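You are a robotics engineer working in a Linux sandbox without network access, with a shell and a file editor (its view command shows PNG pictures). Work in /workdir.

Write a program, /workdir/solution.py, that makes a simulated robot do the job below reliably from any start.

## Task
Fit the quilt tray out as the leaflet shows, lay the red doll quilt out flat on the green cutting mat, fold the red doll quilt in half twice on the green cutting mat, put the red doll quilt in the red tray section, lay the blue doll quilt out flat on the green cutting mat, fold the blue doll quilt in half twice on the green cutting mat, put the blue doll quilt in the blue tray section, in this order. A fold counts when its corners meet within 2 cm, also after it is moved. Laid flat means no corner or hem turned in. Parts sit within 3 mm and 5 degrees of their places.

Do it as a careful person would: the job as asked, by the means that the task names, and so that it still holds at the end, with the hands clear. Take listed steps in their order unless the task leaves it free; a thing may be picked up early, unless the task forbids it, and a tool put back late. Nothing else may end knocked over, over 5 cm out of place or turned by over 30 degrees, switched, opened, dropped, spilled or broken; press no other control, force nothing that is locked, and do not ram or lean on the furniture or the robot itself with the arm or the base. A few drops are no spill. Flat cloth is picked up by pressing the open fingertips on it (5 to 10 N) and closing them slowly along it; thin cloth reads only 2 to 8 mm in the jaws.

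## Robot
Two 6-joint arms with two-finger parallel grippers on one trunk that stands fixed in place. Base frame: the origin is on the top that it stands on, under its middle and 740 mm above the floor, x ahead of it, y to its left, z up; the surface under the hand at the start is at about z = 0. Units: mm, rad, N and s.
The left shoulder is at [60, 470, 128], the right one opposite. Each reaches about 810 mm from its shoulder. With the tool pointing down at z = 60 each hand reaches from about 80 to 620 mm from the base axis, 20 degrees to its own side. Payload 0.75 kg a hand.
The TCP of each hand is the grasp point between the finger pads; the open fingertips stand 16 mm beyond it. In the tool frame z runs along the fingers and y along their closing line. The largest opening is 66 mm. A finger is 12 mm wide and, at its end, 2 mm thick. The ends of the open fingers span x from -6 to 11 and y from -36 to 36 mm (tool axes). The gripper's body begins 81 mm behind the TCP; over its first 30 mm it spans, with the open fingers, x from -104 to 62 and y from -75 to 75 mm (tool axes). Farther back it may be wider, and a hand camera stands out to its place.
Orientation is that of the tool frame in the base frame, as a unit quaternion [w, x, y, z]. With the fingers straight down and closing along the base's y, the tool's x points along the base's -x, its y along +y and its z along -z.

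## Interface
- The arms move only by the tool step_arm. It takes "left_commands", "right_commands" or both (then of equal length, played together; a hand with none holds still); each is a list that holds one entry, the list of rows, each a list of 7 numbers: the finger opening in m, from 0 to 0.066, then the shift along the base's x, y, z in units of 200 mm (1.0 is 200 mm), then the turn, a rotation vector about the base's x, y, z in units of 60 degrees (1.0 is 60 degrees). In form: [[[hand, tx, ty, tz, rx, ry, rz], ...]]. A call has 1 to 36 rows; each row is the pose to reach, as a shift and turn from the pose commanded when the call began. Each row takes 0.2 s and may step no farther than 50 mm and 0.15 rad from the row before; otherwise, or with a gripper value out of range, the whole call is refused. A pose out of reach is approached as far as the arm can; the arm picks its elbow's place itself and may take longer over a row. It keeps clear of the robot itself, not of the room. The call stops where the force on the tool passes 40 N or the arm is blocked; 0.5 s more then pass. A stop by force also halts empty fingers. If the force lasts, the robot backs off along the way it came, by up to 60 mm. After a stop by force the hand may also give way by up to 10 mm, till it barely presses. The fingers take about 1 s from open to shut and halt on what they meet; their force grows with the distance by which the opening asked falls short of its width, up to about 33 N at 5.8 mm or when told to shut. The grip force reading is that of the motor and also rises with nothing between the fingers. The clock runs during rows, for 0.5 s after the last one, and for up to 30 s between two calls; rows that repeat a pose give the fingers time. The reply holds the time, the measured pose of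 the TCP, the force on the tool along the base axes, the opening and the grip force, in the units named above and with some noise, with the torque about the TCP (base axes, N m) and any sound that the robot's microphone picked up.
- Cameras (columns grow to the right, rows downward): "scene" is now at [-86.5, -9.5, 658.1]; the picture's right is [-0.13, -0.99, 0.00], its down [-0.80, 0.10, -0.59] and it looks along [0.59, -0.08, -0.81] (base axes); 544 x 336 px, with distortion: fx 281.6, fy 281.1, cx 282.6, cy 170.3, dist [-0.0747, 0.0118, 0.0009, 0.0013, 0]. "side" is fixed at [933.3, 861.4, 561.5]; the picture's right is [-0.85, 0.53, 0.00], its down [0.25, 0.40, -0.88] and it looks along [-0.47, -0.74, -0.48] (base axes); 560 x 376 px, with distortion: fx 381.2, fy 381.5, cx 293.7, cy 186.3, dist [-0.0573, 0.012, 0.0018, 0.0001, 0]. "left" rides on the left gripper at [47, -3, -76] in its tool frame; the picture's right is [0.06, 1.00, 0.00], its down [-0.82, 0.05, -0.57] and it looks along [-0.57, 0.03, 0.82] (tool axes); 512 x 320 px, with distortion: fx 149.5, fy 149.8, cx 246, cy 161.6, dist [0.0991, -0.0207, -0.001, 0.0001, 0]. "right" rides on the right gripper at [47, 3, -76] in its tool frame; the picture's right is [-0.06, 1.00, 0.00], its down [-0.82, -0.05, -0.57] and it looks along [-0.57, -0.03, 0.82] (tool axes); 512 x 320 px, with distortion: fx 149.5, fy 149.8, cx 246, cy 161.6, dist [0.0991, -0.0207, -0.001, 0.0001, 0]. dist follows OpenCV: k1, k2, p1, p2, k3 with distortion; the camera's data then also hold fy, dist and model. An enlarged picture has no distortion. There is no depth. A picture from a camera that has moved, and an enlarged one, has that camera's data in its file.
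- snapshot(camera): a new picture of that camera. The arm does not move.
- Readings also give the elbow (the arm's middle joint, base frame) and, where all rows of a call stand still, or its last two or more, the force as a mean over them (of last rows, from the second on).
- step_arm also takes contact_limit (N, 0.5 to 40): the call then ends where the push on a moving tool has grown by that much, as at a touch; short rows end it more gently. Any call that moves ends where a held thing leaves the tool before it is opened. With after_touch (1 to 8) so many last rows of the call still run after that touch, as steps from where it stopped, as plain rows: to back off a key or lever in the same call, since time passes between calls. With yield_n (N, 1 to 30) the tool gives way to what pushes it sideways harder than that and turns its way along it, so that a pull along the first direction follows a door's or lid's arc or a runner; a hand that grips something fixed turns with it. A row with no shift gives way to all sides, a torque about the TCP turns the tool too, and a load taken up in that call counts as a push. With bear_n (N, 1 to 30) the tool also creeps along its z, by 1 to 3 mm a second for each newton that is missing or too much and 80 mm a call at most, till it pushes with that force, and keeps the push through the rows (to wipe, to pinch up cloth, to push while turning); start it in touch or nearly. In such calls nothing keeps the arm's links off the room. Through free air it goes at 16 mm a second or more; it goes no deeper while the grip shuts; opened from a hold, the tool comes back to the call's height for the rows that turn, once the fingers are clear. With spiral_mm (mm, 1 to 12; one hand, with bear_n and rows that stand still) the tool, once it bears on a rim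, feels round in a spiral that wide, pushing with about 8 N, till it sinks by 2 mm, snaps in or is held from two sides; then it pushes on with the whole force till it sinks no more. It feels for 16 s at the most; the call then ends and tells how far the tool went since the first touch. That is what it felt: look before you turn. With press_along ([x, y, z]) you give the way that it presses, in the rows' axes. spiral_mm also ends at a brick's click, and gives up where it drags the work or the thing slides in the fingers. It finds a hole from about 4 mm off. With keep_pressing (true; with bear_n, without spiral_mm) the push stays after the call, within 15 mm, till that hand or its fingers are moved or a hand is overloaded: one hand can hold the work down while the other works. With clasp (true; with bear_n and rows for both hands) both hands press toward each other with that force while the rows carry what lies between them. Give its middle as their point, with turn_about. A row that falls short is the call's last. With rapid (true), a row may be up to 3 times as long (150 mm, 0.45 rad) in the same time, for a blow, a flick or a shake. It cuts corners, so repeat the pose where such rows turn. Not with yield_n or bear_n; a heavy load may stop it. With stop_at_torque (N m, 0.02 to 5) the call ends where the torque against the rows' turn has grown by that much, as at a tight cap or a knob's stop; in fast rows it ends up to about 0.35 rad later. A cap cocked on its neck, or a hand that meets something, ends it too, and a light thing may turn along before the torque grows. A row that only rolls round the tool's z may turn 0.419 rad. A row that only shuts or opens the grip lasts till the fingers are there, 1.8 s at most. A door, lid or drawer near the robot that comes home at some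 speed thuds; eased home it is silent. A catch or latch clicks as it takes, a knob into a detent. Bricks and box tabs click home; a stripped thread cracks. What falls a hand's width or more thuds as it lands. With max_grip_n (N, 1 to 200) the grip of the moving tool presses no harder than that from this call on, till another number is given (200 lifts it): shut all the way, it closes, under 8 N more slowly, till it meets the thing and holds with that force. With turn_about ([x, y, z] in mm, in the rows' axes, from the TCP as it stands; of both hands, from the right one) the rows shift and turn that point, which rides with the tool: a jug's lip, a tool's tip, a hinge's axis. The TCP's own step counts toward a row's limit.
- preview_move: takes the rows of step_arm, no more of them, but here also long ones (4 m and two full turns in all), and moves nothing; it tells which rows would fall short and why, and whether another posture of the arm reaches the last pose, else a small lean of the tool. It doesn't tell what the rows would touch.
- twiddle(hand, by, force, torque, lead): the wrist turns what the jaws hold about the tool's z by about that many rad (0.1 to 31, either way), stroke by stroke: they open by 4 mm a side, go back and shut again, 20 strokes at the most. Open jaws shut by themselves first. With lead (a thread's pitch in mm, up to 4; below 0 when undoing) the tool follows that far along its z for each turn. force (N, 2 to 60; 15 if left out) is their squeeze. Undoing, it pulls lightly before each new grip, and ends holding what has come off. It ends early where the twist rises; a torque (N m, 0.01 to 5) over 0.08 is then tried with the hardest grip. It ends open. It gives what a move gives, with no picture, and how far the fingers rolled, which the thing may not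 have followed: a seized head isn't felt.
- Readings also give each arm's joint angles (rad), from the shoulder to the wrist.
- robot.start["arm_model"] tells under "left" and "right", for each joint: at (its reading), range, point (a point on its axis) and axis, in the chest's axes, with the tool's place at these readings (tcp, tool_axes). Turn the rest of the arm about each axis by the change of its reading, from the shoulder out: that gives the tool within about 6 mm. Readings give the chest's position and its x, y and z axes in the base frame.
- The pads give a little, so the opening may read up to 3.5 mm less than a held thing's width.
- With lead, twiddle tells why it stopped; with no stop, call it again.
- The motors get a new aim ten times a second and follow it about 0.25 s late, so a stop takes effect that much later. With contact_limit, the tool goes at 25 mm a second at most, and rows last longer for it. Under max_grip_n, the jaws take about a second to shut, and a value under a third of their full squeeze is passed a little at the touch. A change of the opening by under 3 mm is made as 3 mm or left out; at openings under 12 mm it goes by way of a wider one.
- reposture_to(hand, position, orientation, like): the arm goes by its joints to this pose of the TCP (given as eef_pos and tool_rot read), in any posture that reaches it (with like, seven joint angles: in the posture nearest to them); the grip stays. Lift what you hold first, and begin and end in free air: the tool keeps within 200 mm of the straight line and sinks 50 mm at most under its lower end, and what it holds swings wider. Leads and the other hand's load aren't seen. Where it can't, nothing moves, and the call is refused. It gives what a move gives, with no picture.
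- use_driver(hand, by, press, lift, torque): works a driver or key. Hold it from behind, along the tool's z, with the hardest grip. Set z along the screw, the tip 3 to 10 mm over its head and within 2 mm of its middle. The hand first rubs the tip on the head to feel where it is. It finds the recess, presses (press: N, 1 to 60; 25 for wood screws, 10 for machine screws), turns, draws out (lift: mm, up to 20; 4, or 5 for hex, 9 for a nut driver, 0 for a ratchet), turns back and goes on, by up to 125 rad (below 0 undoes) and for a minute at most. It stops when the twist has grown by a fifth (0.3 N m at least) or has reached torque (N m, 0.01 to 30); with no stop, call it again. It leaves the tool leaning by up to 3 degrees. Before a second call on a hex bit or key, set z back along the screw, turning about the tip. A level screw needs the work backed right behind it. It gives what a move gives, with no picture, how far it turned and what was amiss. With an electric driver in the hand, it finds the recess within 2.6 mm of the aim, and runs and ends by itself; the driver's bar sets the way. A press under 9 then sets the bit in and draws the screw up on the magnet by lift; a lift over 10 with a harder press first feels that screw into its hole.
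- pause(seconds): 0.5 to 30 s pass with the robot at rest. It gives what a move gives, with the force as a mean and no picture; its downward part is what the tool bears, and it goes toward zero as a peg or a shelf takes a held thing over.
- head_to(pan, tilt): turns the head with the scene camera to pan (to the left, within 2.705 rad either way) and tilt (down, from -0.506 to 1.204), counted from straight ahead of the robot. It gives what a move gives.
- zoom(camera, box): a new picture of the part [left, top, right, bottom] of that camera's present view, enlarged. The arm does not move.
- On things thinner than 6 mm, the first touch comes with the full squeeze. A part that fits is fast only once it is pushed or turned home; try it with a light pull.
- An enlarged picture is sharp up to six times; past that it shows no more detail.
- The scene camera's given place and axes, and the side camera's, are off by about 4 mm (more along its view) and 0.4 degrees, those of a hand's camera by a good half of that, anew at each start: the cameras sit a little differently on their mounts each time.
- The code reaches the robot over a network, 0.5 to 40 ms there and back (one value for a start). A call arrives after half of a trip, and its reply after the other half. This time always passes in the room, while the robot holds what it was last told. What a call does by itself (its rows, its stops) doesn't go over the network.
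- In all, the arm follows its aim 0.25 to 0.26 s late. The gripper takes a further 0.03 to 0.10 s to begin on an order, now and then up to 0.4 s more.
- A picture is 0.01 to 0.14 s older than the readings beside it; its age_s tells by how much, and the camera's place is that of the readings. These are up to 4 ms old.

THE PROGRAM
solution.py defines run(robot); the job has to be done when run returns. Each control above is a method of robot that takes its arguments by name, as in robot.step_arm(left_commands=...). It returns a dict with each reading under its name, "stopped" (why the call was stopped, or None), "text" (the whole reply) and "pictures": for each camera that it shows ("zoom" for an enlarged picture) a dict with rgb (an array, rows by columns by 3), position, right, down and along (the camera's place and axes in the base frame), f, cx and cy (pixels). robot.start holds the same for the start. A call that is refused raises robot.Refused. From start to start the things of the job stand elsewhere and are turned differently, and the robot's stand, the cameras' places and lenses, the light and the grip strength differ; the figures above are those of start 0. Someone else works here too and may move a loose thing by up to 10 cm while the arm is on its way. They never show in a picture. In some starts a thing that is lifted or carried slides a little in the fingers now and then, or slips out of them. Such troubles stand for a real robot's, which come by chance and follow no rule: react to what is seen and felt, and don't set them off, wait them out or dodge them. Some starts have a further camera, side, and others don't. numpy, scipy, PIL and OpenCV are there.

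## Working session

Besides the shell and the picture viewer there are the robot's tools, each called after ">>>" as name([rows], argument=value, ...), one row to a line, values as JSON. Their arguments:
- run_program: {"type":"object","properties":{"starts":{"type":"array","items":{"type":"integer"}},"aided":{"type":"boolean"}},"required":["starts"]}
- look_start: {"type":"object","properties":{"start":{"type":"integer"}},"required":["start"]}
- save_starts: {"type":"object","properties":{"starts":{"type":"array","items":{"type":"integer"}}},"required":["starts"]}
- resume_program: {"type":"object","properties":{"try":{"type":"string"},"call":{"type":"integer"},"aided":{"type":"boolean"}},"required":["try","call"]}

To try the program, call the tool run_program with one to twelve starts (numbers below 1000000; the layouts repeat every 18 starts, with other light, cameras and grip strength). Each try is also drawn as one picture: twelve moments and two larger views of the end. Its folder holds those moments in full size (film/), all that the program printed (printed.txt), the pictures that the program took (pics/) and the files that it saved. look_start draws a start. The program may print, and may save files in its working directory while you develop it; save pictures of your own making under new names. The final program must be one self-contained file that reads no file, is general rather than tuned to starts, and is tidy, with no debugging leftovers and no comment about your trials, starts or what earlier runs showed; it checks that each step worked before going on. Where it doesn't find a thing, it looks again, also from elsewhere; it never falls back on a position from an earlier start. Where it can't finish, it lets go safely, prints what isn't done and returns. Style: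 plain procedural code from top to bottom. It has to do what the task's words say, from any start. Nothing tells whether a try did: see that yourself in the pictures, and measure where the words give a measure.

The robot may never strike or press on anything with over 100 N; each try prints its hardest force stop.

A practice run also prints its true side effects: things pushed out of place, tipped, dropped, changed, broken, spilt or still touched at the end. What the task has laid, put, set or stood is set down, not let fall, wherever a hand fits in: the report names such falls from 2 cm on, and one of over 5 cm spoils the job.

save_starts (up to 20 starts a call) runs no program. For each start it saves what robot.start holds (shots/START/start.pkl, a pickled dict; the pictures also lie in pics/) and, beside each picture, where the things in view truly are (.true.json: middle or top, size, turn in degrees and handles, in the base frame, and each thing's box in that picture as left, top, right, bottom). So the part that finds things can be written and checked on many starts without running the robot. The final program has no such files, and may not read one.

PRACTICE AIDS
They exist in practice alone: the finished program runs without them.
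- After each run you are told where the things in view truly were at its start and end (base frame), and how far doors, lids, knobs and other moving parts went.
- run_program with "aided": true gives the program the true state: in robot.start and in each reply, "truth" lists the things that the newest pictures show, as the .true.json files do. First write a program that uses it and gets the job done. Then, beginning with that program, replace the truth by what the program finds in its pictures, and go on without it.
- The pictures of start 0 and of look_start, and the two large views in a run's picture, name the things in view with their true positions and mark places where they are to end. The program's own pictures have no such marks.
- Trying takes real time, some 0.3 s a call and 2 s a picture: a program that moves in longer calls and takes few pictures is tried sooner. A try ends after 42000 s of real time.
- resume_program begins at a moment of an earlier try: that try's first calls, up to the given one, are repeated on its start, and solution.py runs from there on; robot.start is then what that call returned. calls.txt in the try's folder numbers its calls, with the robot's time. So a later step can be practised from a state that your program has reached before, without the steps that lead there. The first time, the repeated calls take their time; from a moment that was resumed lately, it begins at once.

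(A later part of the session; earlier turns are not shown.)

>>> run_program(starts=[0,1,2,3,4,5,6,7,8,9,10,11], aided=true)

```text
start 0: the program ran to its end; ended at 133 s after 101 calls; force stops 0; side effects: none; picture: runs/007_start0/film.png
truly, at the start (base frame, mm): oak quilt tray middle [379.0, -368.0, 25.0], turned -87.0 degrees; tray divider middle [290.0, -195.0, 36.0], turned 0.0 degrees; cedar block middle [420.0, -195.0, 24.0], turned 0.0 degrees; lavender block middle [480.0, -195.0, 24.0], turned 0.0 degrees; cedar block middle [540.0, -195.0, 24.0], turned 0.0 degrees; red doll quilt middle [298.0, 268.0, 20.0], its own corners [[296.0, 264.0, 3.0], [377.0, 326.0, 10.0], [418.0, 199.0, 22.0], [221.0, 178.0, 3.0]], 35% lying open; green cutting mat top [380.0, 0.0, 0.0], turned -90.0 degrees; red tray section top [275.0, -373.0, 6.0], turned -87.0 degrees; blue doll quilt middle [548.0, 261.0, 22.0], its own corners [[460.0, 265.0, 3.0], [576.0, 327.0, 3.0], [668.0, 245.0, 9.0], [546.0, 264.0, 74.0]], 28% lying open; blue tray section top [483.0, -362.0, 6.0], turned -87.0 degrees; fittings holder middle [375.0, -195.0, 10.0], turned -90.0 degrees
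truly, at the end (base frame, mm): oak quilt tray middle [379.0, -368.0, 25.0], turned -87.0 degrees; tray divider middle [290.0, -195.0, 36.0], turned 0.0 degrees; cedar block middle [420.0, -195.0, 24.0], turned 0.0 degrees; lavender block middle [480.0, -195.0, 24.0], turned 0.0 degrees; cedar block middle [540.0, -195.0, 24.0], turned 0.0 degrees; red doll quilt middle [298.0, 268.0, 20.0], its own corners [[296.0, 264.0, 3.0], [377.0, 326.0, 10.0], [418.0, 199.0, 22.0], [221.0, 178.0, 3.0]], 35% lying open; green cutting mat top [380.0, 0.0, 0.0], turned -90.0 degrees; red tray section top [275.0, -373.0, 6.0], turned -87.0 degrees; blue doll quilt middle [548.0, 261.0, 22.0], its own corners [[460.0, 265.0, 3.0], [576.0, 327.0, 3.0], [668.0, 245.0, 9.0], [546.0, 264.0, 74.0]], 28% lying open; blue tray section top [483.0, -362.0, 6.0], turned -87.0 degrees; fittings holder middle [375.0, -195.0, 10.0], turned -90.0 degrees
wall 317 sim 133

start 1: the program ran to its end; ended at 128 s after 96 calls; force stops 0; side effects: none; picture: runs/007_start1/film.png
truly, at the start (base frame, mm): oak quilt tray middle [375.0, -366.0, 25.0], turned -91.0 degrees; tray divider middle [290.0, -195.0, 36.0], turned 0.0 degrees; cedar block middle [420.0, -195.0, 24.0], turned 0.0 degrees; lavender block middle [480.0, -195.0, 24.0], turned 0.0 degrees; cedar block middle [540.0, -195.0, 24.0], turned 0.0 degrees; red doll quilt middle [298.0, 268.0, 20.0], its own corners [[296.0, 264.0, 3.0], [377.0, 326.0, 10.0], [418.0, 199.0, 22.0], [221.0, 178.0, 3.0]], 35% lying open; green cutting mat top [380.0, 0.0, 0.0], turned -90.0 degrees; red tray section top [271.0, -365.0, 6.0], turned -91.0 degrees; blue doll quilt middle [548.0, 261.0, 22.0], its own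 corners [[460.0, 265.0, 3.0], [576.0, 327.0, 3.0], [668.0, 245.0, 9.0], [546.0, 264.0, 74.0]], 28% lying open; blue tray section top [479.0, -368.0, 6.0], turned -91.0 degrees; fittings holder middle [375.0, -195.0, 10.0], turned -90.0 degrees
truly, at the end (base frame, mm): oak quilt tray middle [375.0, -366.0, 25.0], turned -91.0 degrees; tray divider middle [290.0, -195.0, 36.0], turned 0.0 degrees; cedar block middle [420.0, -195.0, 24.0], turned 0.0 degrees; lavender block middle [480.0, -195.0, 24.0], turned 0.0 degrees; cedar block middle [540.0, -195.0, 24.0], turned 0.0 degrees; red doll quilt middle [298.0, 268.0, 20.0], its own corners [[296.0, 264.0, 3.0], [377.0, 326.0, 10.0], [418.0, 199.0, 22.0], [221.0, 178.0, 3.0]], 35% lying open; green cutting mat top [380.0, 0.0, 0.0], turned -90.0 degrees; red tray section top [271.0, -365.0, 6.0], turned -91.0 degrees; blue doll quilt middle [548.0, 261.0, 22.0], its own corners [[460.0, 265.0, 3.0], [576.0, 327.0, 3.0], [668.0, 245.0, 9.0], [546.0, 264.0, 74.0]], 28% lying open; blue tray section top [479.0, -368.0, 6.0], turned -91.0 degrees; fittings holder middle [375.0, -195.0, 10.0], turned -90.0 degrees
wall 311 sim 128

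start 2: the program ran to its end; ended at 132 s after 101 calls; force stops 0; side effects: none; picture: runs/007_start2/film.png
truly, at the start (base frame, mm): oak quilt tray middle [382.0, -418.0, 25.0], turned -91.0 degrees; tray divider middle [291.0, -233.0, 36.0], turned 0.0 degrees; cedar block middle [421.0, -234.0, 24.0], turned 0.0 degrees; lavender block middle [481.0, -234.0, 24.0], turned 0.0 degrees; cedar block middle [541.0, -234.0, 24.0], turned 0.0 degrees; red doll quilt middle [298.0, 218.0, 20.0], its own corners [[296.0, 214.0, 3.0], [377.0, 276.0, 10.0], [418.0, 149.0, 22.0], [221.0, 128.0, 3.0]], 35% lying open; green cutting mat top [380.0, -50.0, 0.0], turned -90.0 degrees; red tray section top [278.0, -416.0, 6.0], turned -91.0 degrees; blue doll quilt middle [548.0, 211.0, 22.0], its own corners [[460.0, 215.0, 3.0], [576.0, 277.0, 3.0], [668.0, 195.0, 9.0], [546.0, 214.0, 74.0]], 28% lying open; blue tray section top [486.0, -420.0, 6.0], turned -91.0 degrees; fittings holder middle [376.0, -233.0, 10.0], turned -90.0 degrees
truly, at the end (base frame, mm): oak quilt tray middle [382.0, -418.0, 25.0], turned -91.0 degrees; tray divider middle [291.0, -233.0, 36.0], turned 0.0 degrees; cedar block middle [421.0, -234.0, 24.0], turned 0.0 degrees; lavender block middle [481.0, -234.0, 24.0], turned 0.0 degrees; cedar block middle [541.0, -234.0, 24.0], turned 0.0 degrees; red doll quilt middle [298.0, 218.0, 20.0], its own corners [[296.0, 214.0, 3.0], [377.0, 276.0, 10.0], [418.0, 149.0, 22.0], [221.0, 128.0, 3.0]], 35% lying open; green cutting mat top [380.0, -50.0, 0.0], turned -90.0 degrees; red tray section top [278.0, -416.0, 6.0], turned -91.0 degrees; blue doll quilt middle [548.0, 211.0, 22.0], its own corners [[460.0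, 215.0, 3.0], [576.0, 277.0, 3.0], [668.0, 195.0, 9.0], [546.0, 214.0, 74.0]], 28% lying open; blue tray section top [486.0, -420.0, 6.0], turned -91.0 degrees; fittings holder middle [376.0, -233.0, 10.0], turned -90.0 degrees
wall 327 sim 132

start 3: the program ran to its end; ended at 133 s after 99 calls; force stops 0; side effects: none; picture: runs/007_start3/film.png
truly, at the start (base frame, mm): oak quilt tray middle [373.0, -419.0, 25.0], turned -90.0 degrees; tray divider middle [298.0, -246.0, 36.0], turned 3.0 degrees; cedar block middle [428.0, -239.0, 24.0], turned 3.0 degrees; lavender block middle [487.0, -235.0, 24.0], turned 3.0 degrees; cedar block middle [547.0, -232.0, 24.0], turned 3.0 degrees; red doll quilt middle [298.0, 218.0, 20.0], its own corners [[296.0, 214.0, 3.0], [377.0, 276.0, 10.0], [418.0, 149.0, 22.0], [221.0, 128.0, 3.0]], 35% lying open; green cutting mat top [380.0, -50.0, 0.0], turned -90.0 degrees; red tray section top [269.0, -418.0, 6.0], turned -90.0 degrees; blue doll quilt middle [548.0, 211.0, 22.0], its own corners [[460.0, 215.0, 3.0], [576.0, 277.0, 3.0], [668.0, 195.0, 9.0], [546.0, 214.0, 74.0]], 28% lying open; blue tray section top [477.0, -419.0, 6.0], turned -90.0 degrees; fittings holder middle [383.0, -241.0, 10.0], turned -87.0 degrees
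truly, at the end (base frame, mm): oak quilt tray middle [373.0, -419.0, 25.0], turned -90.0 degrees; tray divider middle [298.0, -246.0, 36.0], turned 3.0 degrees; cedar block middle [428.0, -239.0, 24.0], turned 3.0 degrees; lavender block middle [487.0, -235.0, 24.0], turned 3.0 degrees; cedar block middle [547.0, -232.0, 24.0], turned 3.0 degrees; red doll quilt middle [298.0, 218.0, 20.0], its own corners [[296.0, 214.0, 3.0], [377.0, 276.0, 10.0], [418.0, 149.0, 22.0], [221.0, 128.0, 3.0]], 35% lying open; green cutting mat top [380.0, -50.0, 0.0], turned -90.0 degrees; red tray section top [269.0, -418.0, 6.0], turned -90.0 degrees; blue doll quilt middle [548.0, 211.0, 22.0], its own corners [[460.0, 215.0, 3.0], [576.0, 277.0, 3.0], [668.0, 195.0, 9.0], [546.0, 214.0, 74.0]], 28% lying open; blue tray section top [477.0, -419.0, 6.0], turned -90.0 degrees; fittings holder middle [383.0, -241.0, 10.0], turned -87.0 degrees
wall 314 sim 133

start 4: the program ran to its end; ended at 134 s after 101 calls; force stops 1, the hardest at 49 N; side effects: none; picture: runs/007_start4/film.png
truly, at the start (base frame, mm): oak quilt tray middle [379.0, -410.0, 25.0], turned -90.0 degrees; tray divider middle [305.0, -236.0, 36.0], turned 0.0 degrees; cedar block middle [435.0, -236.0, 24.0], turned 0.0 degrees; lavender block middle [495.0, -236.0, 24.0], turned 0.0 degrees; cedar block middle [555.0, -236.0, 24.0], turned 0.0 degrees; red doll quilt middle [298.0, 218.0, 20.0], its own corners [[296.0, 214.0, 3.0], [377.0, 276.0, 10.0], [418.0, 149.0, 22.0], [221.0, 128.0, 3.0]], 35% lying open; green cutting mat top [380.0, -50.0, 0.0], turned -90.0 degrees; red tray section top [275.0, -409.0, 6.0], turned -90.0 degrees; blue doll quilt middle [548.0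, 211.0, 22.0], its own corners [[460.0, 215.0, 3.0], [576.0, 277.0, 3.0], [668.0, 195.0, 9.0], [546.0, 214.0, 74.0]], 28% lying open; blue tray section top [483.0, -410.0, 6.0], turned -90.0 degrees; fittings holder middle [390.0, -236.0, 10.0], turned -90.0 degrees
truly, at the end (base frame, mm): oak quilt tray middle [379.0, -410.0, 25.0], turned -90.0 degrees; tray divider middle [306.0, -230.0, 36.0], turned 0.0 degrees; cedar block middle [435.0, -236.0, 24.0], turned 0.0 degrees; lavender block middle [495.0, -236.0, 24.0], turned 0.0 degrees; cedar block middle [555.0, -237.0, 24.0], turned 0.0 degrees; red doll quilt middle [298.0, 218.0, 20.0], its own corners [[296.0, 214.0, 3.0], [377.0, 276.0, 10.0], [418.0, 149.0, 22.0], [221.0, 128.0, 3.0]], 35% lying open; green cutting mat top [380.0, -50.0, 0.0], turned -90.0 degrees; red tray section top [275.0, -409.0, 6.0], turned -90.0 degrees; blue doll quilt middle [548.0, 211.0, 22.0], its own corners [[460.0, 215.0, 3.0], [576.0, 277.0, 3.0], [668.0, 195.0, 9.0], [546.0, 214.0, 74.0]], 28% lying open; blue tray section top [483.0, -410.0, 6.0], turned -90.0 degrees; fittings holder middle [390.0, -236.0, 10.0], turned -90.0 degrees
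wall 325 sim 134

start 5: the program ran to its end; ended at 127 s after 95 calls; force stops 0; side effects: none; picture: runs/007_start5/film.png
truly, at the start (base frame, mm): oak quilt tray middle [375.0, -349.0, 25.0], turned -91.0 degrees; tray divider middle [290.0, -195.0, 36.0], turned 0.0 degrees; cedar block middle [420.0, -195.0, 24.0], turned 0.0 degrees; lavender block middle [480.0, -195.0, 24.0], turned 0.0 degrees; cedar block middle [540.0, -195.0, 24.0], turned 0.0 degrees; red doll quilt middle [298.0, 268.0, 20.0], its own corners [[296.0, 264.0, 3.0], [377.0, 326.0, 10.0], [418.0, 199.0, 22.0], [221.0, 178.0, 3.0]], 35% lying open; green cutting mat top [380.0, 0.0, 0.0], turned -90.0 degrees; red tray section top [271.0, -347.0, 6.0], turned -91.0 degrees; blue doll quilt middle [548.0, 261.0, 22.0], its own corners [[460.0, 265.0, 3.0], [576.0, 327.0, 3.0], [668.0, 245.0, 9.0], [546.0, 264.0, 74.0]], 28% lying open; blue tray section top [479.0, -351.0, 6.0], turned -91.0 degrees; fittings holder middle [375.0, -195.0, 10.0], turned -90.0 degrees
truly, at the end (base frame, mm): oak quilt tray middle [375.0, -349.0, 25.0], turned -91.0 degrees; tray divider middle [290.0, -195.0, 36.0], turned 0.0 degrees; cedar block middle [420.0, -195.0, 24.0], turned 0.0 degrees; lavender block middle [480.0, -195.0, 24.0], turned 0.0 degrees; cedar block middle [540.0, -195.0, 24.0], turned 0.0 degrees; red doll quilt middle [298.0, 268.0, 20.0], its own corners [[296.0, 264.0, 3.0], [377.0, 326.0, 10.0], [418.0, 199.0, 22.0], [221.0, 178.0, 3.0]], 35% lying open; green cutting mat top [380.0, 0.0, 0.0], turned -90.0 degrees; red tray section top [271.0, -347.0, 6.0], turned -91.0 degrees; blue doll quilt middle [548.0, 261.0, 22.0], its own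 corners [[460.0, 265.0, 3.0], [576.0, 327.0, 3.0], [668.0, 245.0, 9.0], [546.0, 264.0, 74.0]], 28% lying open; blue tray section top [479.0, -351.0, 6.0], turned -91.0 degrees; fittings holder middle [375.0, -195.0, 10.0], turned -90.0 degrees
wall 305 sim 128

start 6: the program ran to its end; ended at 132 s after 98 calls; force stops 0; side effects: none; picture: runs/007_start6/film.png
truly, at the start (base frame, mm): oak quilt tray middle [380.0, -412.0, 25.0], turned -90.0 degrees; tray divider middle [291.0, -224.0, 36.0], turned -1.0 degrees; cedar block middle [421.0, -225.0, 24.0], turned -1.0 degrees; lavender block middle [481.0, -226.0, 24.0], turned -1.0 degrees; cedar block middle [541.0, -227.0, 24.0], turned -1.0 degrees; red doll quilt middle [298.0, 218.0, 20.0], its own corners [[296.0, 214.0, 3.0], [377.0, 276.0, 10.0], [418.0, 149.0, 22.0], [221.0, 128.0, 3.0]], 35% lying open; green cutting mat top [380.0, -50.0, 0.0], turned -90.0 degrees; red tray section top [276.0, -412.0, 6.0], turned -90.0 degrees; blue doll quilt middle [548.0, 211.0, 22.0], its own corners [[460.0, 215.0, 3.0], [576.0, 277.0, 3.0], [668.0, 195.0, 9.0], [546.0, 214.0, 74.0]], 28% lying open; blue tray section top [484.0, -412.0, 6.0], turned -90.0 degrees; fittings holder middle [376.0, -225.0, 10.0], turned -91.0 degrees
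truly, at the end (base frame, mm): oak quilt tray middle [380.0, -412.0, 25.0], turned -90.0 degrees; tray divider middle [291.0, -224.0, 36.0], turned -1.0 degrees; cedar block middle [421.0, -225.0, 24.0], turned -1.0 degrees; lavender block middle [481.0, -226.0, 24.0], turned -1.0 degrees; cedar block middle [541.0, -227.0, 24.0], turned -1.0 degrees; red doll quilt middle [298.0, 218.0, 20.0], its own corners [[296.0, 214.0, 3.0], [377.0, 276.0, 10.0], [418.0, 149.0, 22.0], [221.0, 128.0, 3.0]], 35% lying open; green cutting mat top [380.0, -50.0, 0.0], turned -90.0 degrees; red tray section top [276.0, -412.0, 6.0], turned -90.0 degrees; blue doll quilt middle [548.0, 211.0, 22.0], its own corners [[460.0, 215.0, 3.0], [576.0, 277.0, 3.0], [668.0, 195.0, 9.0], [546.0, 214.0, 74.0]], 28% lying open; blue tray section top [484.0, -412.0, 6.0], turned -90.0 degrees; fittings holder middle [376.0, -225.0, 10.0], turned -91.0 degrees
wall 317 sim 132

start 7: the program ran to its end; ended at 133 s after 99 calls; force stops 0; side effects: none; picture: runs/007_start7/film.png
truly, at the start (base frame, mm): oak quilt tray middle [385.0, -360.0, 25.0], turned -90.0 degrees; tray divider middle [295.0, -192.0, 36.0], turned -1.0 degrees; cedar block middle [425.0, -194.0, 24.0], turned -1.0 degrees; lavender block middle [485.0, -195.0, 24.0], turned -1.0 degrees; cedar block middle [545.0, -196.0, 24.0], turned -1.0 degrees; red doll quilt middle [298.0, 268.0, 20.0], its own corners [[296.0, 264.0, 3.0], [377.0, 326.0, 10.0], [418.0, 199.0, 22.0], [221.0, 178.0, 3.0]], 35% lying open; green cutting mat top [380.0, 0.0, 0.0], turned -90.0 degrees; red tray section top [281.0, -360.0, 6.0], turned -90.0 degrees; blue doll quilt middle [548.0, 261.0, 22.0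], its own corners [[460.0, 265.0, 3.0], [576.0, 327.0, 3.0], [668.0, 245.0, 9.0], [546.0, 264.0, 74.0]], 28% lying open; blue tray section top [489.0, -360.0, 6.0], turned -90.0 degrees; fittings holder middle [380.0, -194.0, 10.0], turned -91.0 degrees; quilt tray leaflet middle [690.0, -50.0, 133.0], turned -90.0 degrees
truly, at the end (base frame, mm): oak quilt tray middle [385.0, -360.0, 25.0], turned -90.0 degrees; tray divider middle [295.0, -192.0, 36.0], turned -1.0 degrees; cedar block middle [425.0, -194.0, 24.0], turned -1.0 degrees; lavender block middle [485.0, -195.0, 24.0], turned -1.0 degrees; cedar block middle [545.0, -196.0, 24.0], turned -1.0 degrees; red doll quilt middle [298.0, 268.0, 20.0], its own corners [[296.0, 264.0, 3.0], [377.0, 326.0, 10.0], [418.0, 199.0, 22.0], [221.0, 178.0, 3.0]], 35% lying open; green cutting mat top [380.0, 0.0, 0.0], turned -90.0 degrees; red tray section top [281.0, -360.0, 6.0], turned -90.0 degrees; blue doll quilt middle [548.0, 261.0, 22.0], its own corners [[460.0, 265.0, 3.0], [576.0, 327.0, 3.0], [668.0, 245.0, 9.0], [546.0, 264.0, 74.0]], 28% lying open; blue tray section top [489.0, -360.0, 6.0], turned -90.0 degrees; fittings holder middle [380.0, -194.0, 10.0], turned -91.0 degrees
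wall 315 sim 133

start 8: the program ran to its end; ended at 129 s after 94 calls; force stops 0; side effects: none; picture: runs/007_start8/film.png
truly, at the start (base frame, mm): oak quilt tray middle [379.0, -353.0, 25.0], turned -92.0 degrees; tray divider middle [302.0, -194.0, 36.0], turned 0.0 degrees; cedar block middle [432.0, -195.0, 24.0], turned 0.0 degrees; lavender block middle [492.0, -195.0, 24.0], turned 0.0 degrees; cedar block middle [552.0, -195.0, 24.0], turned 0.0 degrees; red doll quilt middle [298.0, 268.0, 20.0], its own corners [[296.0, 264.0, 3.0], [377.0, 326.0, 10.0], [418.0, 199.0, 22.0], [221.0, 178.0, 3.0]], 35% lying open; green cutting mat top [380.0, 0.0, 0.0], turned -90.0 degrees; red tray section top [275.0, -350.0, 6.0], turned -92.0 degrees; blue doll quilt middle [548.0, 261.0, 22.0], its own corners [[460.0, 265.0, 3.0], [576.0, 327.0, 3.0], [668.0, 245.0, 9.0], [546.0, 264.0, 74.0]], 28% lying open; blue tray section top [483.0, -356.0, 6.0], turned -92.0 degrees; fittings holder middle [387.0, -195.0, 10.0], turned -90.0 degrees
truly, at the end (base frame, mm): oak quilt tray middle [379.0, -353.0, 25.0], turned -92.0 degrees; tray divider middle [302.0, -194.0, 36.0], turned 0.0 degrees; cedar block middle [432.0, -195.0, 24.0], turned 0.0 degrees; lavender block middle [492.0, -195.0, 24.0], turned 0.0 degrees; cedar block middle [552.0, -195.0, 24.0], turned 0.0 degrees; red doll quilt middle [298.0, 268.0, 20.0], its own corners [[296.0, 264.0, 3.0], [377.0, 326.0, 10.0], [418.0, 199.0, 22.0], [221.0, 178.0, 3.0]], 35% lying open; green cutting mat top [380.0, 0.0, 0.0], turned -90.0 degrees; red tray section top [275.0, -350.0, 6.0], turned -92.0 degrees; blue doll quilt middle [548.0, 261.0, 22.0], its own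 corners [[460.0, 265.0, 3.0], [576.0, 327.0, 3.0], [668.0, 245.0, 9.0], [546.0, 264.0, 74.0]], 28% lying open; blue tray section top [483.0, -356.0, 6.0], turned -92.0 degrees; fittings holder middle [387.0, -195.0, 10.0], turned -90.0 degrees
wall 305 sim 129

start 9: the program ran to its end; ended at 127 s after 93 calls; force stops 0; side effects: none; picture: runs/007_start9/film.png
truly, at the start (base frame, mm): oak quilt tray middle [380.0, -418.0, 25.0], turned -92.0 degrees; tray divider middle [306.0, -229.0, 36.0], turned -2.0 degrees; cedar block middle [436.0, -234.0, 24.0], turned -2.0 degrees; lavender block middle [496.0, -236.0, 24.0], turned -2.0 degrees; cedar block middle [556.0, -238.0, 24.0], turned -2.0 degrees; red doll quilt middle [298.0, 218.0, 20.0], its own corners [[296.0, 214.0, 3.0], [377.0, 276.0, 10.0], [418.0, 149.0, 22.0], [221.0, 128.0, 3.0]], 35% lying open; green cutting mat top [380.0, -50.0, 0.0], turned -90.0 degrees; red tray section top [276.0, -414.0, 6.0], turned -92.0 degrees; blue doll quilt middle [548.0, 211.0, 22.0], its own corners [[460.0, 215.0, 3.0], [576.0, 277.0, 3.0], [668.0, 195.0, 9.0], [546.0, 214.0, 74.0]], 28% lying open; blue tray section top [484.0, -422.0, 6.0], turned -92.0 degrees; fittings holder middle [391.0, -232.0, 10.0], turned -92.0 degrees
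truly, at the end (base frame, mm): oak quilt tray middle [380.0, -418.0, 25.0], turned -92.0 degrees; tray divider middle [306.0, -229.0, 36.0], turned -2.0 degrees; cedar block middle [436.0, -234.0, 24.0], turned -2.0 degrees; lavender block middle [496.0, -236.0, 24.0], turned -2.0 degrees; cedar block middle [556.0, -238.0, 24.0], turned -2.0 degrees; red doll quilt middle [298.0, 218.0, 20.0], its own corners [[296.0, 214.0, 3.0], [377.0, 276.0, 10.0], [418.0, 149.0, 22.0], [221.0, 128.0, 3.0]], 35% lying open; green cutting mat top [380.0, -50.0, 0.0], turned -90.0 degrees; red tray section top [276.0, -414.0, 6.0], turned -92.0 degrees; blue doll quilt middle [548.0, 211.0, 22.0], its own corners [[460.0, 215.0, 3.0], [576.0, 277.0, 3.0], [668.0, 195.0, 9.0], [546.0, 214.0, 74.0]], 28% lying open; blue tray section top [484.0, -422.0, 6.0], turned -92.0 degrees; fittings holder middle [391.0, -232.0, 10.0], turned -92.0 degrees
wall 291 sim 127

start 10: the program ran to its end; ended at 134 s after 101 calls; force stops 0; side effects: none; picture: runs/007_start10/film.png
truly, at the start (base frame, mm): oak quilt tray middle [378.0, -350.0, 25.0], turned -91.0 degrees; tray divider middle [290.0, -195.0, 36.0], turned 0.0 degrees; cedar block middle [420.0, -195.0, 24.0], turned 0.0 degrees; lavender block middle [480.0, -195.0, 24.0], turned 0.0 degrees; cedar block middle [540.0, -195.0, 24.0], turned 0.0 degrees; red doll quilt middle [298.0, 268.0, 20.0], its own corners [[296.0, 264.0, 3.0], [377.0, 326.0, 10.0], [418.0, 199.0, 22.0], [221.0, 178.0, 3.0]], 35% lying open; green cutting mat top [380.0, 0.0, 0.0], turned -90.0 degrees; red tray section top [274.0, -348.0, 6.0], turned -91.0 degrees; blue doll quilt middle [548.0, 261.0, 22.0],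 its own corners [[460.0, 265.0, 3.0], [576.0, 327.0, 3.0], [668.0, 245.0, 9.0], [546.0, 264.0, 74.0]], 28% lying open; blue tray section top [482.0, -352.0, 6.0], turned -91.0 degrees; fittings holder middle [375.0, -195.0, 10.0], turned -90.0 degrees; quilt tray leaflet middle [690.0, -50.0, 133.0], turned -90.0 degrees
truly, at the end (base frame, mm): oak quilt tray middle [378.0, -350.0, 25.0], turned -91.0 degrees; tray divider middle [290.0, -195.0, 36.0], turned 0.0 degrees; cedar block middle [420.0, -195.0, 24.0], turned 0.0 degrees; lavender block middle [480.0, -195.0, 24.0], turned 0.0 degrees; cedar block middle [540.0, -195.0, 24.0], turned 0.0 degrees; red doll quilt middle [298.0, 268.0, 20.0], its own corners [[296.0, 264.0, 3.0], [377.0, 326.0, 10.0], [418.0, 199.0, 22.0], [221.0, 178.0, 3.0]], 35% lying open; green cutting mat top [380.0, 0.0, 0.0], turned -90.0 degrees; red tray section top [274.0, -348.0, 6.0], turned -91.0 degrees; blue doll quilt middle [548.0, 261.0, 22.0], its own corners [[460.0, 265.0, 3.0], [576.0, 327.0, 3.0], [668.0, 245.0, 9.0], [546.0, 264.0, 74.0]], 28% lying open; blue tray section top [482.0, -352.0, 6.0], turned -91.0 degrees; fittings holder middle [375.0, -195.0, 10.0], turned -90.0 degrees
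wall 328 sim 134

start 11: the program ran to its end; ended at 131 s after 100 calls; force stops 0; side effects: none; picture: runs/007_start11/film.png
truly, at the start (base frame, mm): oak quilt tray middle [375.0, -406.0, 25.0], turned -88.0 degrees; tray divider middle [297.0, -237.0, 36.0], turned 3.0 degrees; cedar block middle [426.0, -230.0, 24.0], turned 3.0 degrees; lavender block middle [486.0, -227.0, 24.0], turned 3.0 degrees; cedar block middle [546.0, -224.0, 24.0], turned 3.0 degrees; red doll quilt middle [298.0, 218.0, 20.0], its own corners [[296.0, 214.0, 3.0], [377.0, 276.0, 10.0], [418.0, 149.0, 22.0], [221.0, 128.0, 3.0]], 35% lying open; green cutting mat top [380.0, -50.0, 0.0], turned -90.0 degrees; red tray section top [271.0, -410.0, 6.0], turned -88.0 degrees; blue doll quilt middle [548.0, 211.0, 22.0], its own corners [[460.0, 215.0, 3.0], [576.0, 277.0, 3.0], [668.0, 195.0, 9.0], [546.0, 214.0, 74.0]], 28% lying open; blue tray section top [479.0, -401.0, 6.0], turned -88.0 degrees; fittings holder middle [381.0, -233.0, 10.0], turned -87.0 degrees
truly, at the end (base frame, mm): oak quilt tray middle [375.0, -406.0, 25.0], turned -88.0 degrees; tray divider middle [297.0, -237.0, 36.0], turned 3.0 degrees; cedar block middle [426.0, -230.0, 24.0], turned 3.0 degrees; lavender block middle [486.0, -227.0, 24.0], turned 3.0 degrees; cedar block middle [546.0, -224.0, 24.0], turned 3.0 degrees; red doll quilt middle [298.0, 218.0, 20.0], its own corners [[296.0, 214.0, 3.0], [377.0, 276.0, 10.0], [418.0, 149.0, 22.0], [221.0, 128.0, 3.0]], 35% lying open; green cutting mat top [380.0, -50.0, 0.0], turned -90.0 degrees; red tray section top [271.0, -410.0, 6.0], turned -88.0 degrees; blue doll quilt middle [548.0, 211.0, 22.0], its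 own corners [[460.0, 215.0, 3.0], [576.0, 277.0, 3.0], [668.0, 195.0, 9.0], [546.0, 214.0, 74.0]], 28% lying open; blue tray section top [479.0, -401.0, 6.0], turned -88.0 degrees; fittings holder middle [381.0, -233.0, 10.0], turned -87.0 degrees
wall 305 sim 131
```

```bash
cd /workdir && for s in 0 1 2 3 4 5 6 7 8 9 10 11; do echo -n "s$s "; grep -h ' mat ' runs/007_start$s/log.txt | cut -c1-90; done; cut -c1-170 runs/007_start4/log.txt | grep -v ' pic ' | sed -n '14,200p' | awk 'NR<24 || /TOUCH|BOTH|stop|force|hold/' ; grep -h CHECK runs/007_start{0,1,2,3}/log.txt | cut -d' ' -f3-
```

```text
s0 [29 44s] mat [378.3   0.7   0. ] [ 0.8 -6.5  8.2  0.4  0.3  0.1]
s1 [29 43s] mat [377.5  -3.   -0. ] [-5.7 -0.8  5.9 -0.1 -0.1  0.1]
s2 [29 43s] mat [369.  -53.2  -0. ] [-12.    2.4   8.6  -0.1  -0.4  -0.1]
s3 [29 44s] mat [383.6 -54.7  -0. ] [ 4.2 -3.5  2.   0.2  0.3  0.1]
s4 [29 44s] mat [378.8 -59.2   0. ] [-2.6 -8.1  2.5  0.4 -0.1  0.3]
s5 [29 44s] mat [376.5  -1.6   0. ] [-2.6 -4.4  3.3  0.2 -0.1  0.1]
s6 [29 44s] mat [385.5 -54.9  -0. ] [ 1.2 -0.3  2.3 -0.1  0.1  0.1]
s7 [29 46s] mat [379.9   4.1   0. ] [ 5.1 -2.9 -3.6  0.1  0.1  0.1]
s8 [29 44s] mat [381.1  -7.8   0. ] [ 2.6 -7.4  2.   0.3  0.2  0.3]
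s9 [29 43s] mat [390.7 -57.3  -0. ] [ 5.9 -2.3  6.2  0.2  0.6 -0.1]
s10 [29 45s] mat [375.1   0.6   0. ] [-2.3 -4.9  0.7  0.2 -0.1  0.2]
s11 [29 43s] mat [381.2 -47.4   0. ] [ 4.9 -0.7 -5.4 -0.   0.1 -0. ]
[25 38s]   move right (418.8 -149.2 120.0 | 45.8 12.8 11.5) err (-0.8 -1.5 -4.6 | -0.2 0.1 -1.1) F [7.0, 4.8, 0.4] gap 66.0 
[27 40s]   move right (248.8 -159.2 150.0 | 74.5 0.0 0.0) err (-0.5 -1.0 5.6 | 0.1 -0.6 0.6) F [4.2, 5.7, 0.0] gap 66.0 
[29 44s]   move right (250.0 -490.0 200.0 | 0.0 0.0 0.0) err (0.5 1.1 3.6 | 0.1 0.2 -0.5) F [-3.1, 0.8, -4.5] gap 66.0 
[29 44s] mat [378.8 -59.2   0. ] [-2.6 -8.1  2.5  0.4 -0.1  0.3]
[31 47s]   move left (356.8 35.8 151.5 | -4.2 0.0 0.0) err (-2.0 -0.9 -9.2 | -0.0 -0.5 0.9) F [-6.7, 10.3, -4.3] gap 66.0 
[32 48s]   move left (356.8 35.8 91.5 | -4.2 0.0 -0.0) err (0.5 1.2 -8.1 | -0.1 -0.9 0.7) F [5.2, -7.1, 2.0] gap 66.0 
[33 49s]   move left (356.8 35.8 91.5 | -4.2 0.0 -0.0) err (0.5 0.2 2.6 | 0.2 0.3 -0.4) F [7.6, -12.0, 0.9] gap 66.0 
[34 50s]   move left (356.8 35.8 91.5 | -4.2 0.0 -0.0) err (-0.7 -1.6 6.1 | 0.0 0.5 -0.6) F [-3.0, 3.9, 0.5] gap 66.0 
[35 51s]   move left (356.8 35.8 91.5 | -4.2 0.0 -0.0) err (-1.2 2.9 -2.5 | -0.1 -0.5 0.6) F [0.6, -2.4, 3.3] gap 66.0 
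[36 52s]   move left (356.8 35.8 91.5 | -4.2 0.0 -0.0) err (3.0 -2.4 1.4 | -0.1 0.5 -0.5) F [-6.4, 8.7, -0.9] gap 66.0 
[37 53s]   move left (356.8 35.8 91.5 | -4.2 0.0 -0.0) err (-0.8 1.7 -4.6 | 0.5 -0.4 0.5) F [6.8, -9.2, 0.1] gap 66.0 
[38 53s] CHECK left (0.4 -0.3 0.0 | -0.2 -0.1 0.1) settled (-0.8 1.7 -4.6 | 0.5 -0.4 0.5)
[39 56s]   move left (306.8 -16.9 122.2 | -73.5 2.1 -4.1) err (0.4 -2.4 5.4 | -0.6 -1.7 -0.1) F [-7.1, 12.2, -3.5] gap 66.0 
[40 57s]   move left (306.8 -16.9 122.2 | -73.5 2.1 -4.1) err (1.5 1.4 -7.6 | 0.2 -0.6 0.8) F [6.9, -15.5, 2.5] gap 66.0 
[41 58s]   move left (306.8 -16.9 122.2 | -73.5 2.1 -4.1) err (-1.0 0.3 -2.2 | -0.2 0.0 0.1) F [0.0, -1.1, -3.1] gap 66.0 
[42 58s]   move left (306.8 -16.9 122.2 | -73.5 2.1 -4.1) err (-0.5 -2.3 5.4 | 0.0 0.2 -0.6) F [-3.7, 7.9, -3.9] gap 66.0 
[43 59s]   move left (306.8 -16.9 122.2 | -73.5 2.1 -4.1) err (0.7 1.8 -2.6 | 0.1 0.1 0.3) F [2.7, -5.4, 3.3] gap 66.0 
[44 60s]   move left (306.8 -16.9 122.2 | -73.5 2.1 -4.1) err (-0.5 -0.0 1.6 | -0.1 0.2 -0.1) F [-3.3, 7.2, -3.6] gap 66.0 
[45 60s] CHECK left (0.4 0.6 -0.8 | 0.1 0.1 0.0) settled (-0.5 -0.0 1.6 | -0.1 0.2 -0.1)
[46 62s]   move left (366.2 -56.4 118.9 | -55.4 9.8 -16.8) err (0.8 -1.8 4.4 | 0.1 0.3 -0.3) F [-6.2, 10.4, -2.1] gap 66.0 
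[47 63s]   move left (366.2 -56.4 118.9 | -55.4 9.8 -16.8) err (-0.6 1.4 -9.2 | 0.1 -0.1 0.6) F [8.5, -14.8, 0.7] gap 66.0 
[48 64s]   move left (366.2 -56.4 118.9 | -55.4 9.8 -16.8) err (-0.1 -0.7 2.2 | -0.0 -0.1 0.0) F [0.5, -1.1, -5.1] gap 66.0 
[49 65s]   move left (366.2 -56.4 118.9 | -55.4 9.8 -16.8) err (0.1 1.4 -3.5 | -0.1 -0.1 0.1) F [9.1, -15.0, 1.7] gap 66.0 
[62 77s]   hold left {'bear_n': 7} (377.4 1.0 -0.2 | -55.4 1.9 -3.1) F [-1.0, -0.6, 12.9] gap 39.8 0.0 
[62 77s] TOUCH left (377.4 1.0 -0.2 | -55.4 1.9 -3.1) t: 77.2
left_wrist_force: [-1.0, -0.6, 12.9]
left_mean force: [0.37, -1.41, 7.72]
left_gripper_force: 0.0
[63 79s]   hold left {'bear_n': 7} (377.5 1.0 -0.2 | -55.5 2.0 -3.3) F [1.6, -2.9, 9.1] gap 40.0 0.0 
[63 79s] TOUCH2 left (377.5 1.0 -0.2 | -55.5 2.0 -3.3)
[96 118s]   hold right {'bear_n': 7} (377.3 -121.2 -2.7 | 48.0 -0.3 -0.3) F [-1.1, -1.7, 17.3] gap 40.0 0.1 
[96 118s] TOUCH right (377.3 -121.2 -2.7 | 48.0 -0.3 -0.3) t: 118.5
left_wrist_force: [0.2, -0.7, 0.1]
left_mean force: [0.8, 0.02, -0.04]
left_gripper_force: 0.1
[97 120s]   hold right {'bear_n': 7} (377.3 -121.2 -2.7 | 48.0 -0.3 -0.3) F [1.7, -0.8, 9.8] gap 40.0 0.1 
[97 120s] TOUCH2 right (377.3 -121.2 -2.7 | 48.0 -0.3 -0.3)
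[99 128s]   move left (328.8 40.8 10.0 | -11.5 0.0 0.0) err (-1.9 3.5 16.3 | 0.0 -1.0 1.7) F [0.9, -1.0, -4.2] gap 66.0 stopped in row 18 (right hand): the force on the t
[99 128s]   move right (328.8 -149.2 10.0 | 11.5 0.0 0.0) err (-3.0 17.5 50.1 | 1.5 2.7 2.5) F [-1.2, -0.9, 3.1] gap 65.8 stopped in row 18 (right hand): the force on the
[100 130s]   hold left {'bear_n': 7} (329.0 41.0 22.2 | -11.4 -0.0 0.5) F [2.3, -2.5, 2.0] gap 66.0 0.0 
[100 130s]   hold right {'bear_n': 7} (326.4 -129.8 55.1 | 13.0 2.6 2.7) F [-1.4, 0.7, 6.6] gap 65.8 0.2 
[100 130s] BOTH t: 129.9
left_wrist_force: [2.3, -2.5, 2.0]
left_mean force: [3.24, -4.95, -0.42]
left_gripper_force: 0.0
CHECK left (0.4 -0.6 -0.0 | -0.2 0.0 -0.0) settled (-1.8 2.1 -2.2 | -0.4 -0.3 0.4)
CHECK left (0.3 -0.1 0.6 | -0.1 0.0 -0.0) settled (0.5 1.3 -2.8 | -0.2 -0.1 0.0)
CHECK left (0.3 -0.3 0.7 | -0.1 0.0 -0.0) settled (0.6 0.8 -4.7 | 0.2 0.2 0.3)
CHECK left (0.3 -0.1 0.1 | -0.1 0.0 -0.0) settled (-1.5 1.0 -2.8 | 0.1 -0.2 0.3)
CHECK right (0.5 0.0 -0.2 | 0.0 -0.1 0.0) settled (0.2 -1.8 -1.0 | -0.2 -0.1 -0.4)
CHECK right (0.6 -0.1 0.7 | 0.1 -0.1 0.0) settled (-0.8 -0.8 1.1 | -0.0 -0.1 -0.0)
CHECK right (0.3 -0.1 0.6 | -0.1 -0.1 -0.0) settled (-2.0 -0.9 1.1 | 0.1 -0.4 -0.2)
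CHECK right (0.3 0.4 0.0 | -0.0 0.1 -0.0) settled (-0.6 -1.0 -1.1 | 0.1 0.1 -0.2)
CHECK left (0.2 -0.0 -0.4 | 0.0 0.0 0.0) settled (-0.1 0.7 0.1 | 0.0 0.1 -0.1)
CHECK left (-0.4 -0.3 -0.1 | -0.1 0.0 0.0) settled (-0.3 0.2 0.1 | -0.3 0.3 -0.3)
CHECK left (0.2 -0.5 0.2 | -0.1 -0.0 -0.1) settled (0.6 -1.3 2.0 | -0.0 0.2 -0.5)
CHECK left (0.3 0.3 0.2 | -0.0 -0.0 -0.0) settled (-1.1 1.8 -0.0 | 0.0 -0.1 0.3)
CHECK right (-0.4 0.2 -0.4 | 0.1 -0.1 0.0) settled (0.3 -0.5 1.6 | 0.1 0.2 -0.1)
CHECK right (-0.4 -0.2 -0.1 | 0.0 0.2 0.0) settled (1.7 2.1 10.9 | -0.2 0.7 0.5)
CHECK right (-0.2 0.4 -0.0 | -0.1 -0.1 -0.1) settled (-0.3 -0.0 0.8 | -0.1 0.0 0.0)
CHECK right (0.2 0.4 0.3 | -0.1 0.0 0.0) settled (-1.9 -1.3 -0.4 | -0.1 -0.4 -0.1)
CHECK left (0.2 -0.3 0.2 | -0.0 -0.0 0.0) settled (1.1 0.7 0.5 | -0.1 0.1 0.0)
CHECK left (0.5 -0.7 1.0 | -0.3 -0.0 0.0) settled (-2.0 3.2 -3.3 | -0.1 -0.4 0.9)
CHECK left (0.1 0.2 0.0 | -0.1 -0.1 -0.0) settled (-1.2 0.9 1.3 | 0.2 -0.1 0.1)
CHECK left (0.3 -0.2 -0.1 | 0.0 0.1 -0.0) settled (-0.4 2.3 -4.5 | -0.2 -0.2 0.6)
CHECK right (0.0 0.1 -0.2 | 0.0 -0.1 0.0) settled (-0.7 -0.9 -2.5 | 0.1 -0.1 -0.1)
CHECK right (0.1 -0.1 0.4 | -0.1 -0.1 0.0) settled (-1.0 -0.3 -0.5 | 0.0 0.2 -0.2)
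CHECK right (0.6 0.3 1.0 | -0.1 0.0 -0.1) settled (-1.1 0.1 -2.2 | 0.1 -0.3 -0.1)
CHECK right (0.2 0.4 0.0 | -0.1 0.0 -0.0) settled (-1.2 0.9 1.3 | 0.2 -0.1 0.5)
CHECK left (0.4 0.1 0.2 | -0.1 -0.1 0.0) settled (-1.7 0.8 -0.5 | 0.1 -0.4 0.2)
CHECK left (0.0 0.6 0.3 | -0.0 0.1 -0.0) settled (1.0 -3.7 4.9 | 0.2 0.5 -0.9)
CHECK left (0.2 0.6 0.2 | -0.1 -0.0 -0.0) settled (-0.3 -0.3 3.0 | -0.0 -0.0 -0.1)
CHECK left (0.2 -0.1 -0.1 | 0.0 0.1 -0.0) settled (1.1 -1.3 6.8 | -0.1 0.2 -0.3)
CHECK right (0.4 0.3 -0.0 | 0.0 -0.1 0.0) settled (1.8 0.1 1.9 | 0.1 -0.1 0.0)
CHECK right (0.3 0.6 0.4 | -0.1 0.0 -0.0) settled (0.3 0.3 0.5 | 0.2 -0.2 0.1)
CHECK right (0.4 0.6 1.0 | -0.1 -0.1 -0.1) settled (-2.6 -1.3 -1.8 | 0.1 -0.4 -0.3)
CHECK right (0.4 0.6 0.1 | -0.1 0.1 0.0) settled (-1.8 -2.3 -2.3 | -0.0 0.2 -0.3)
```

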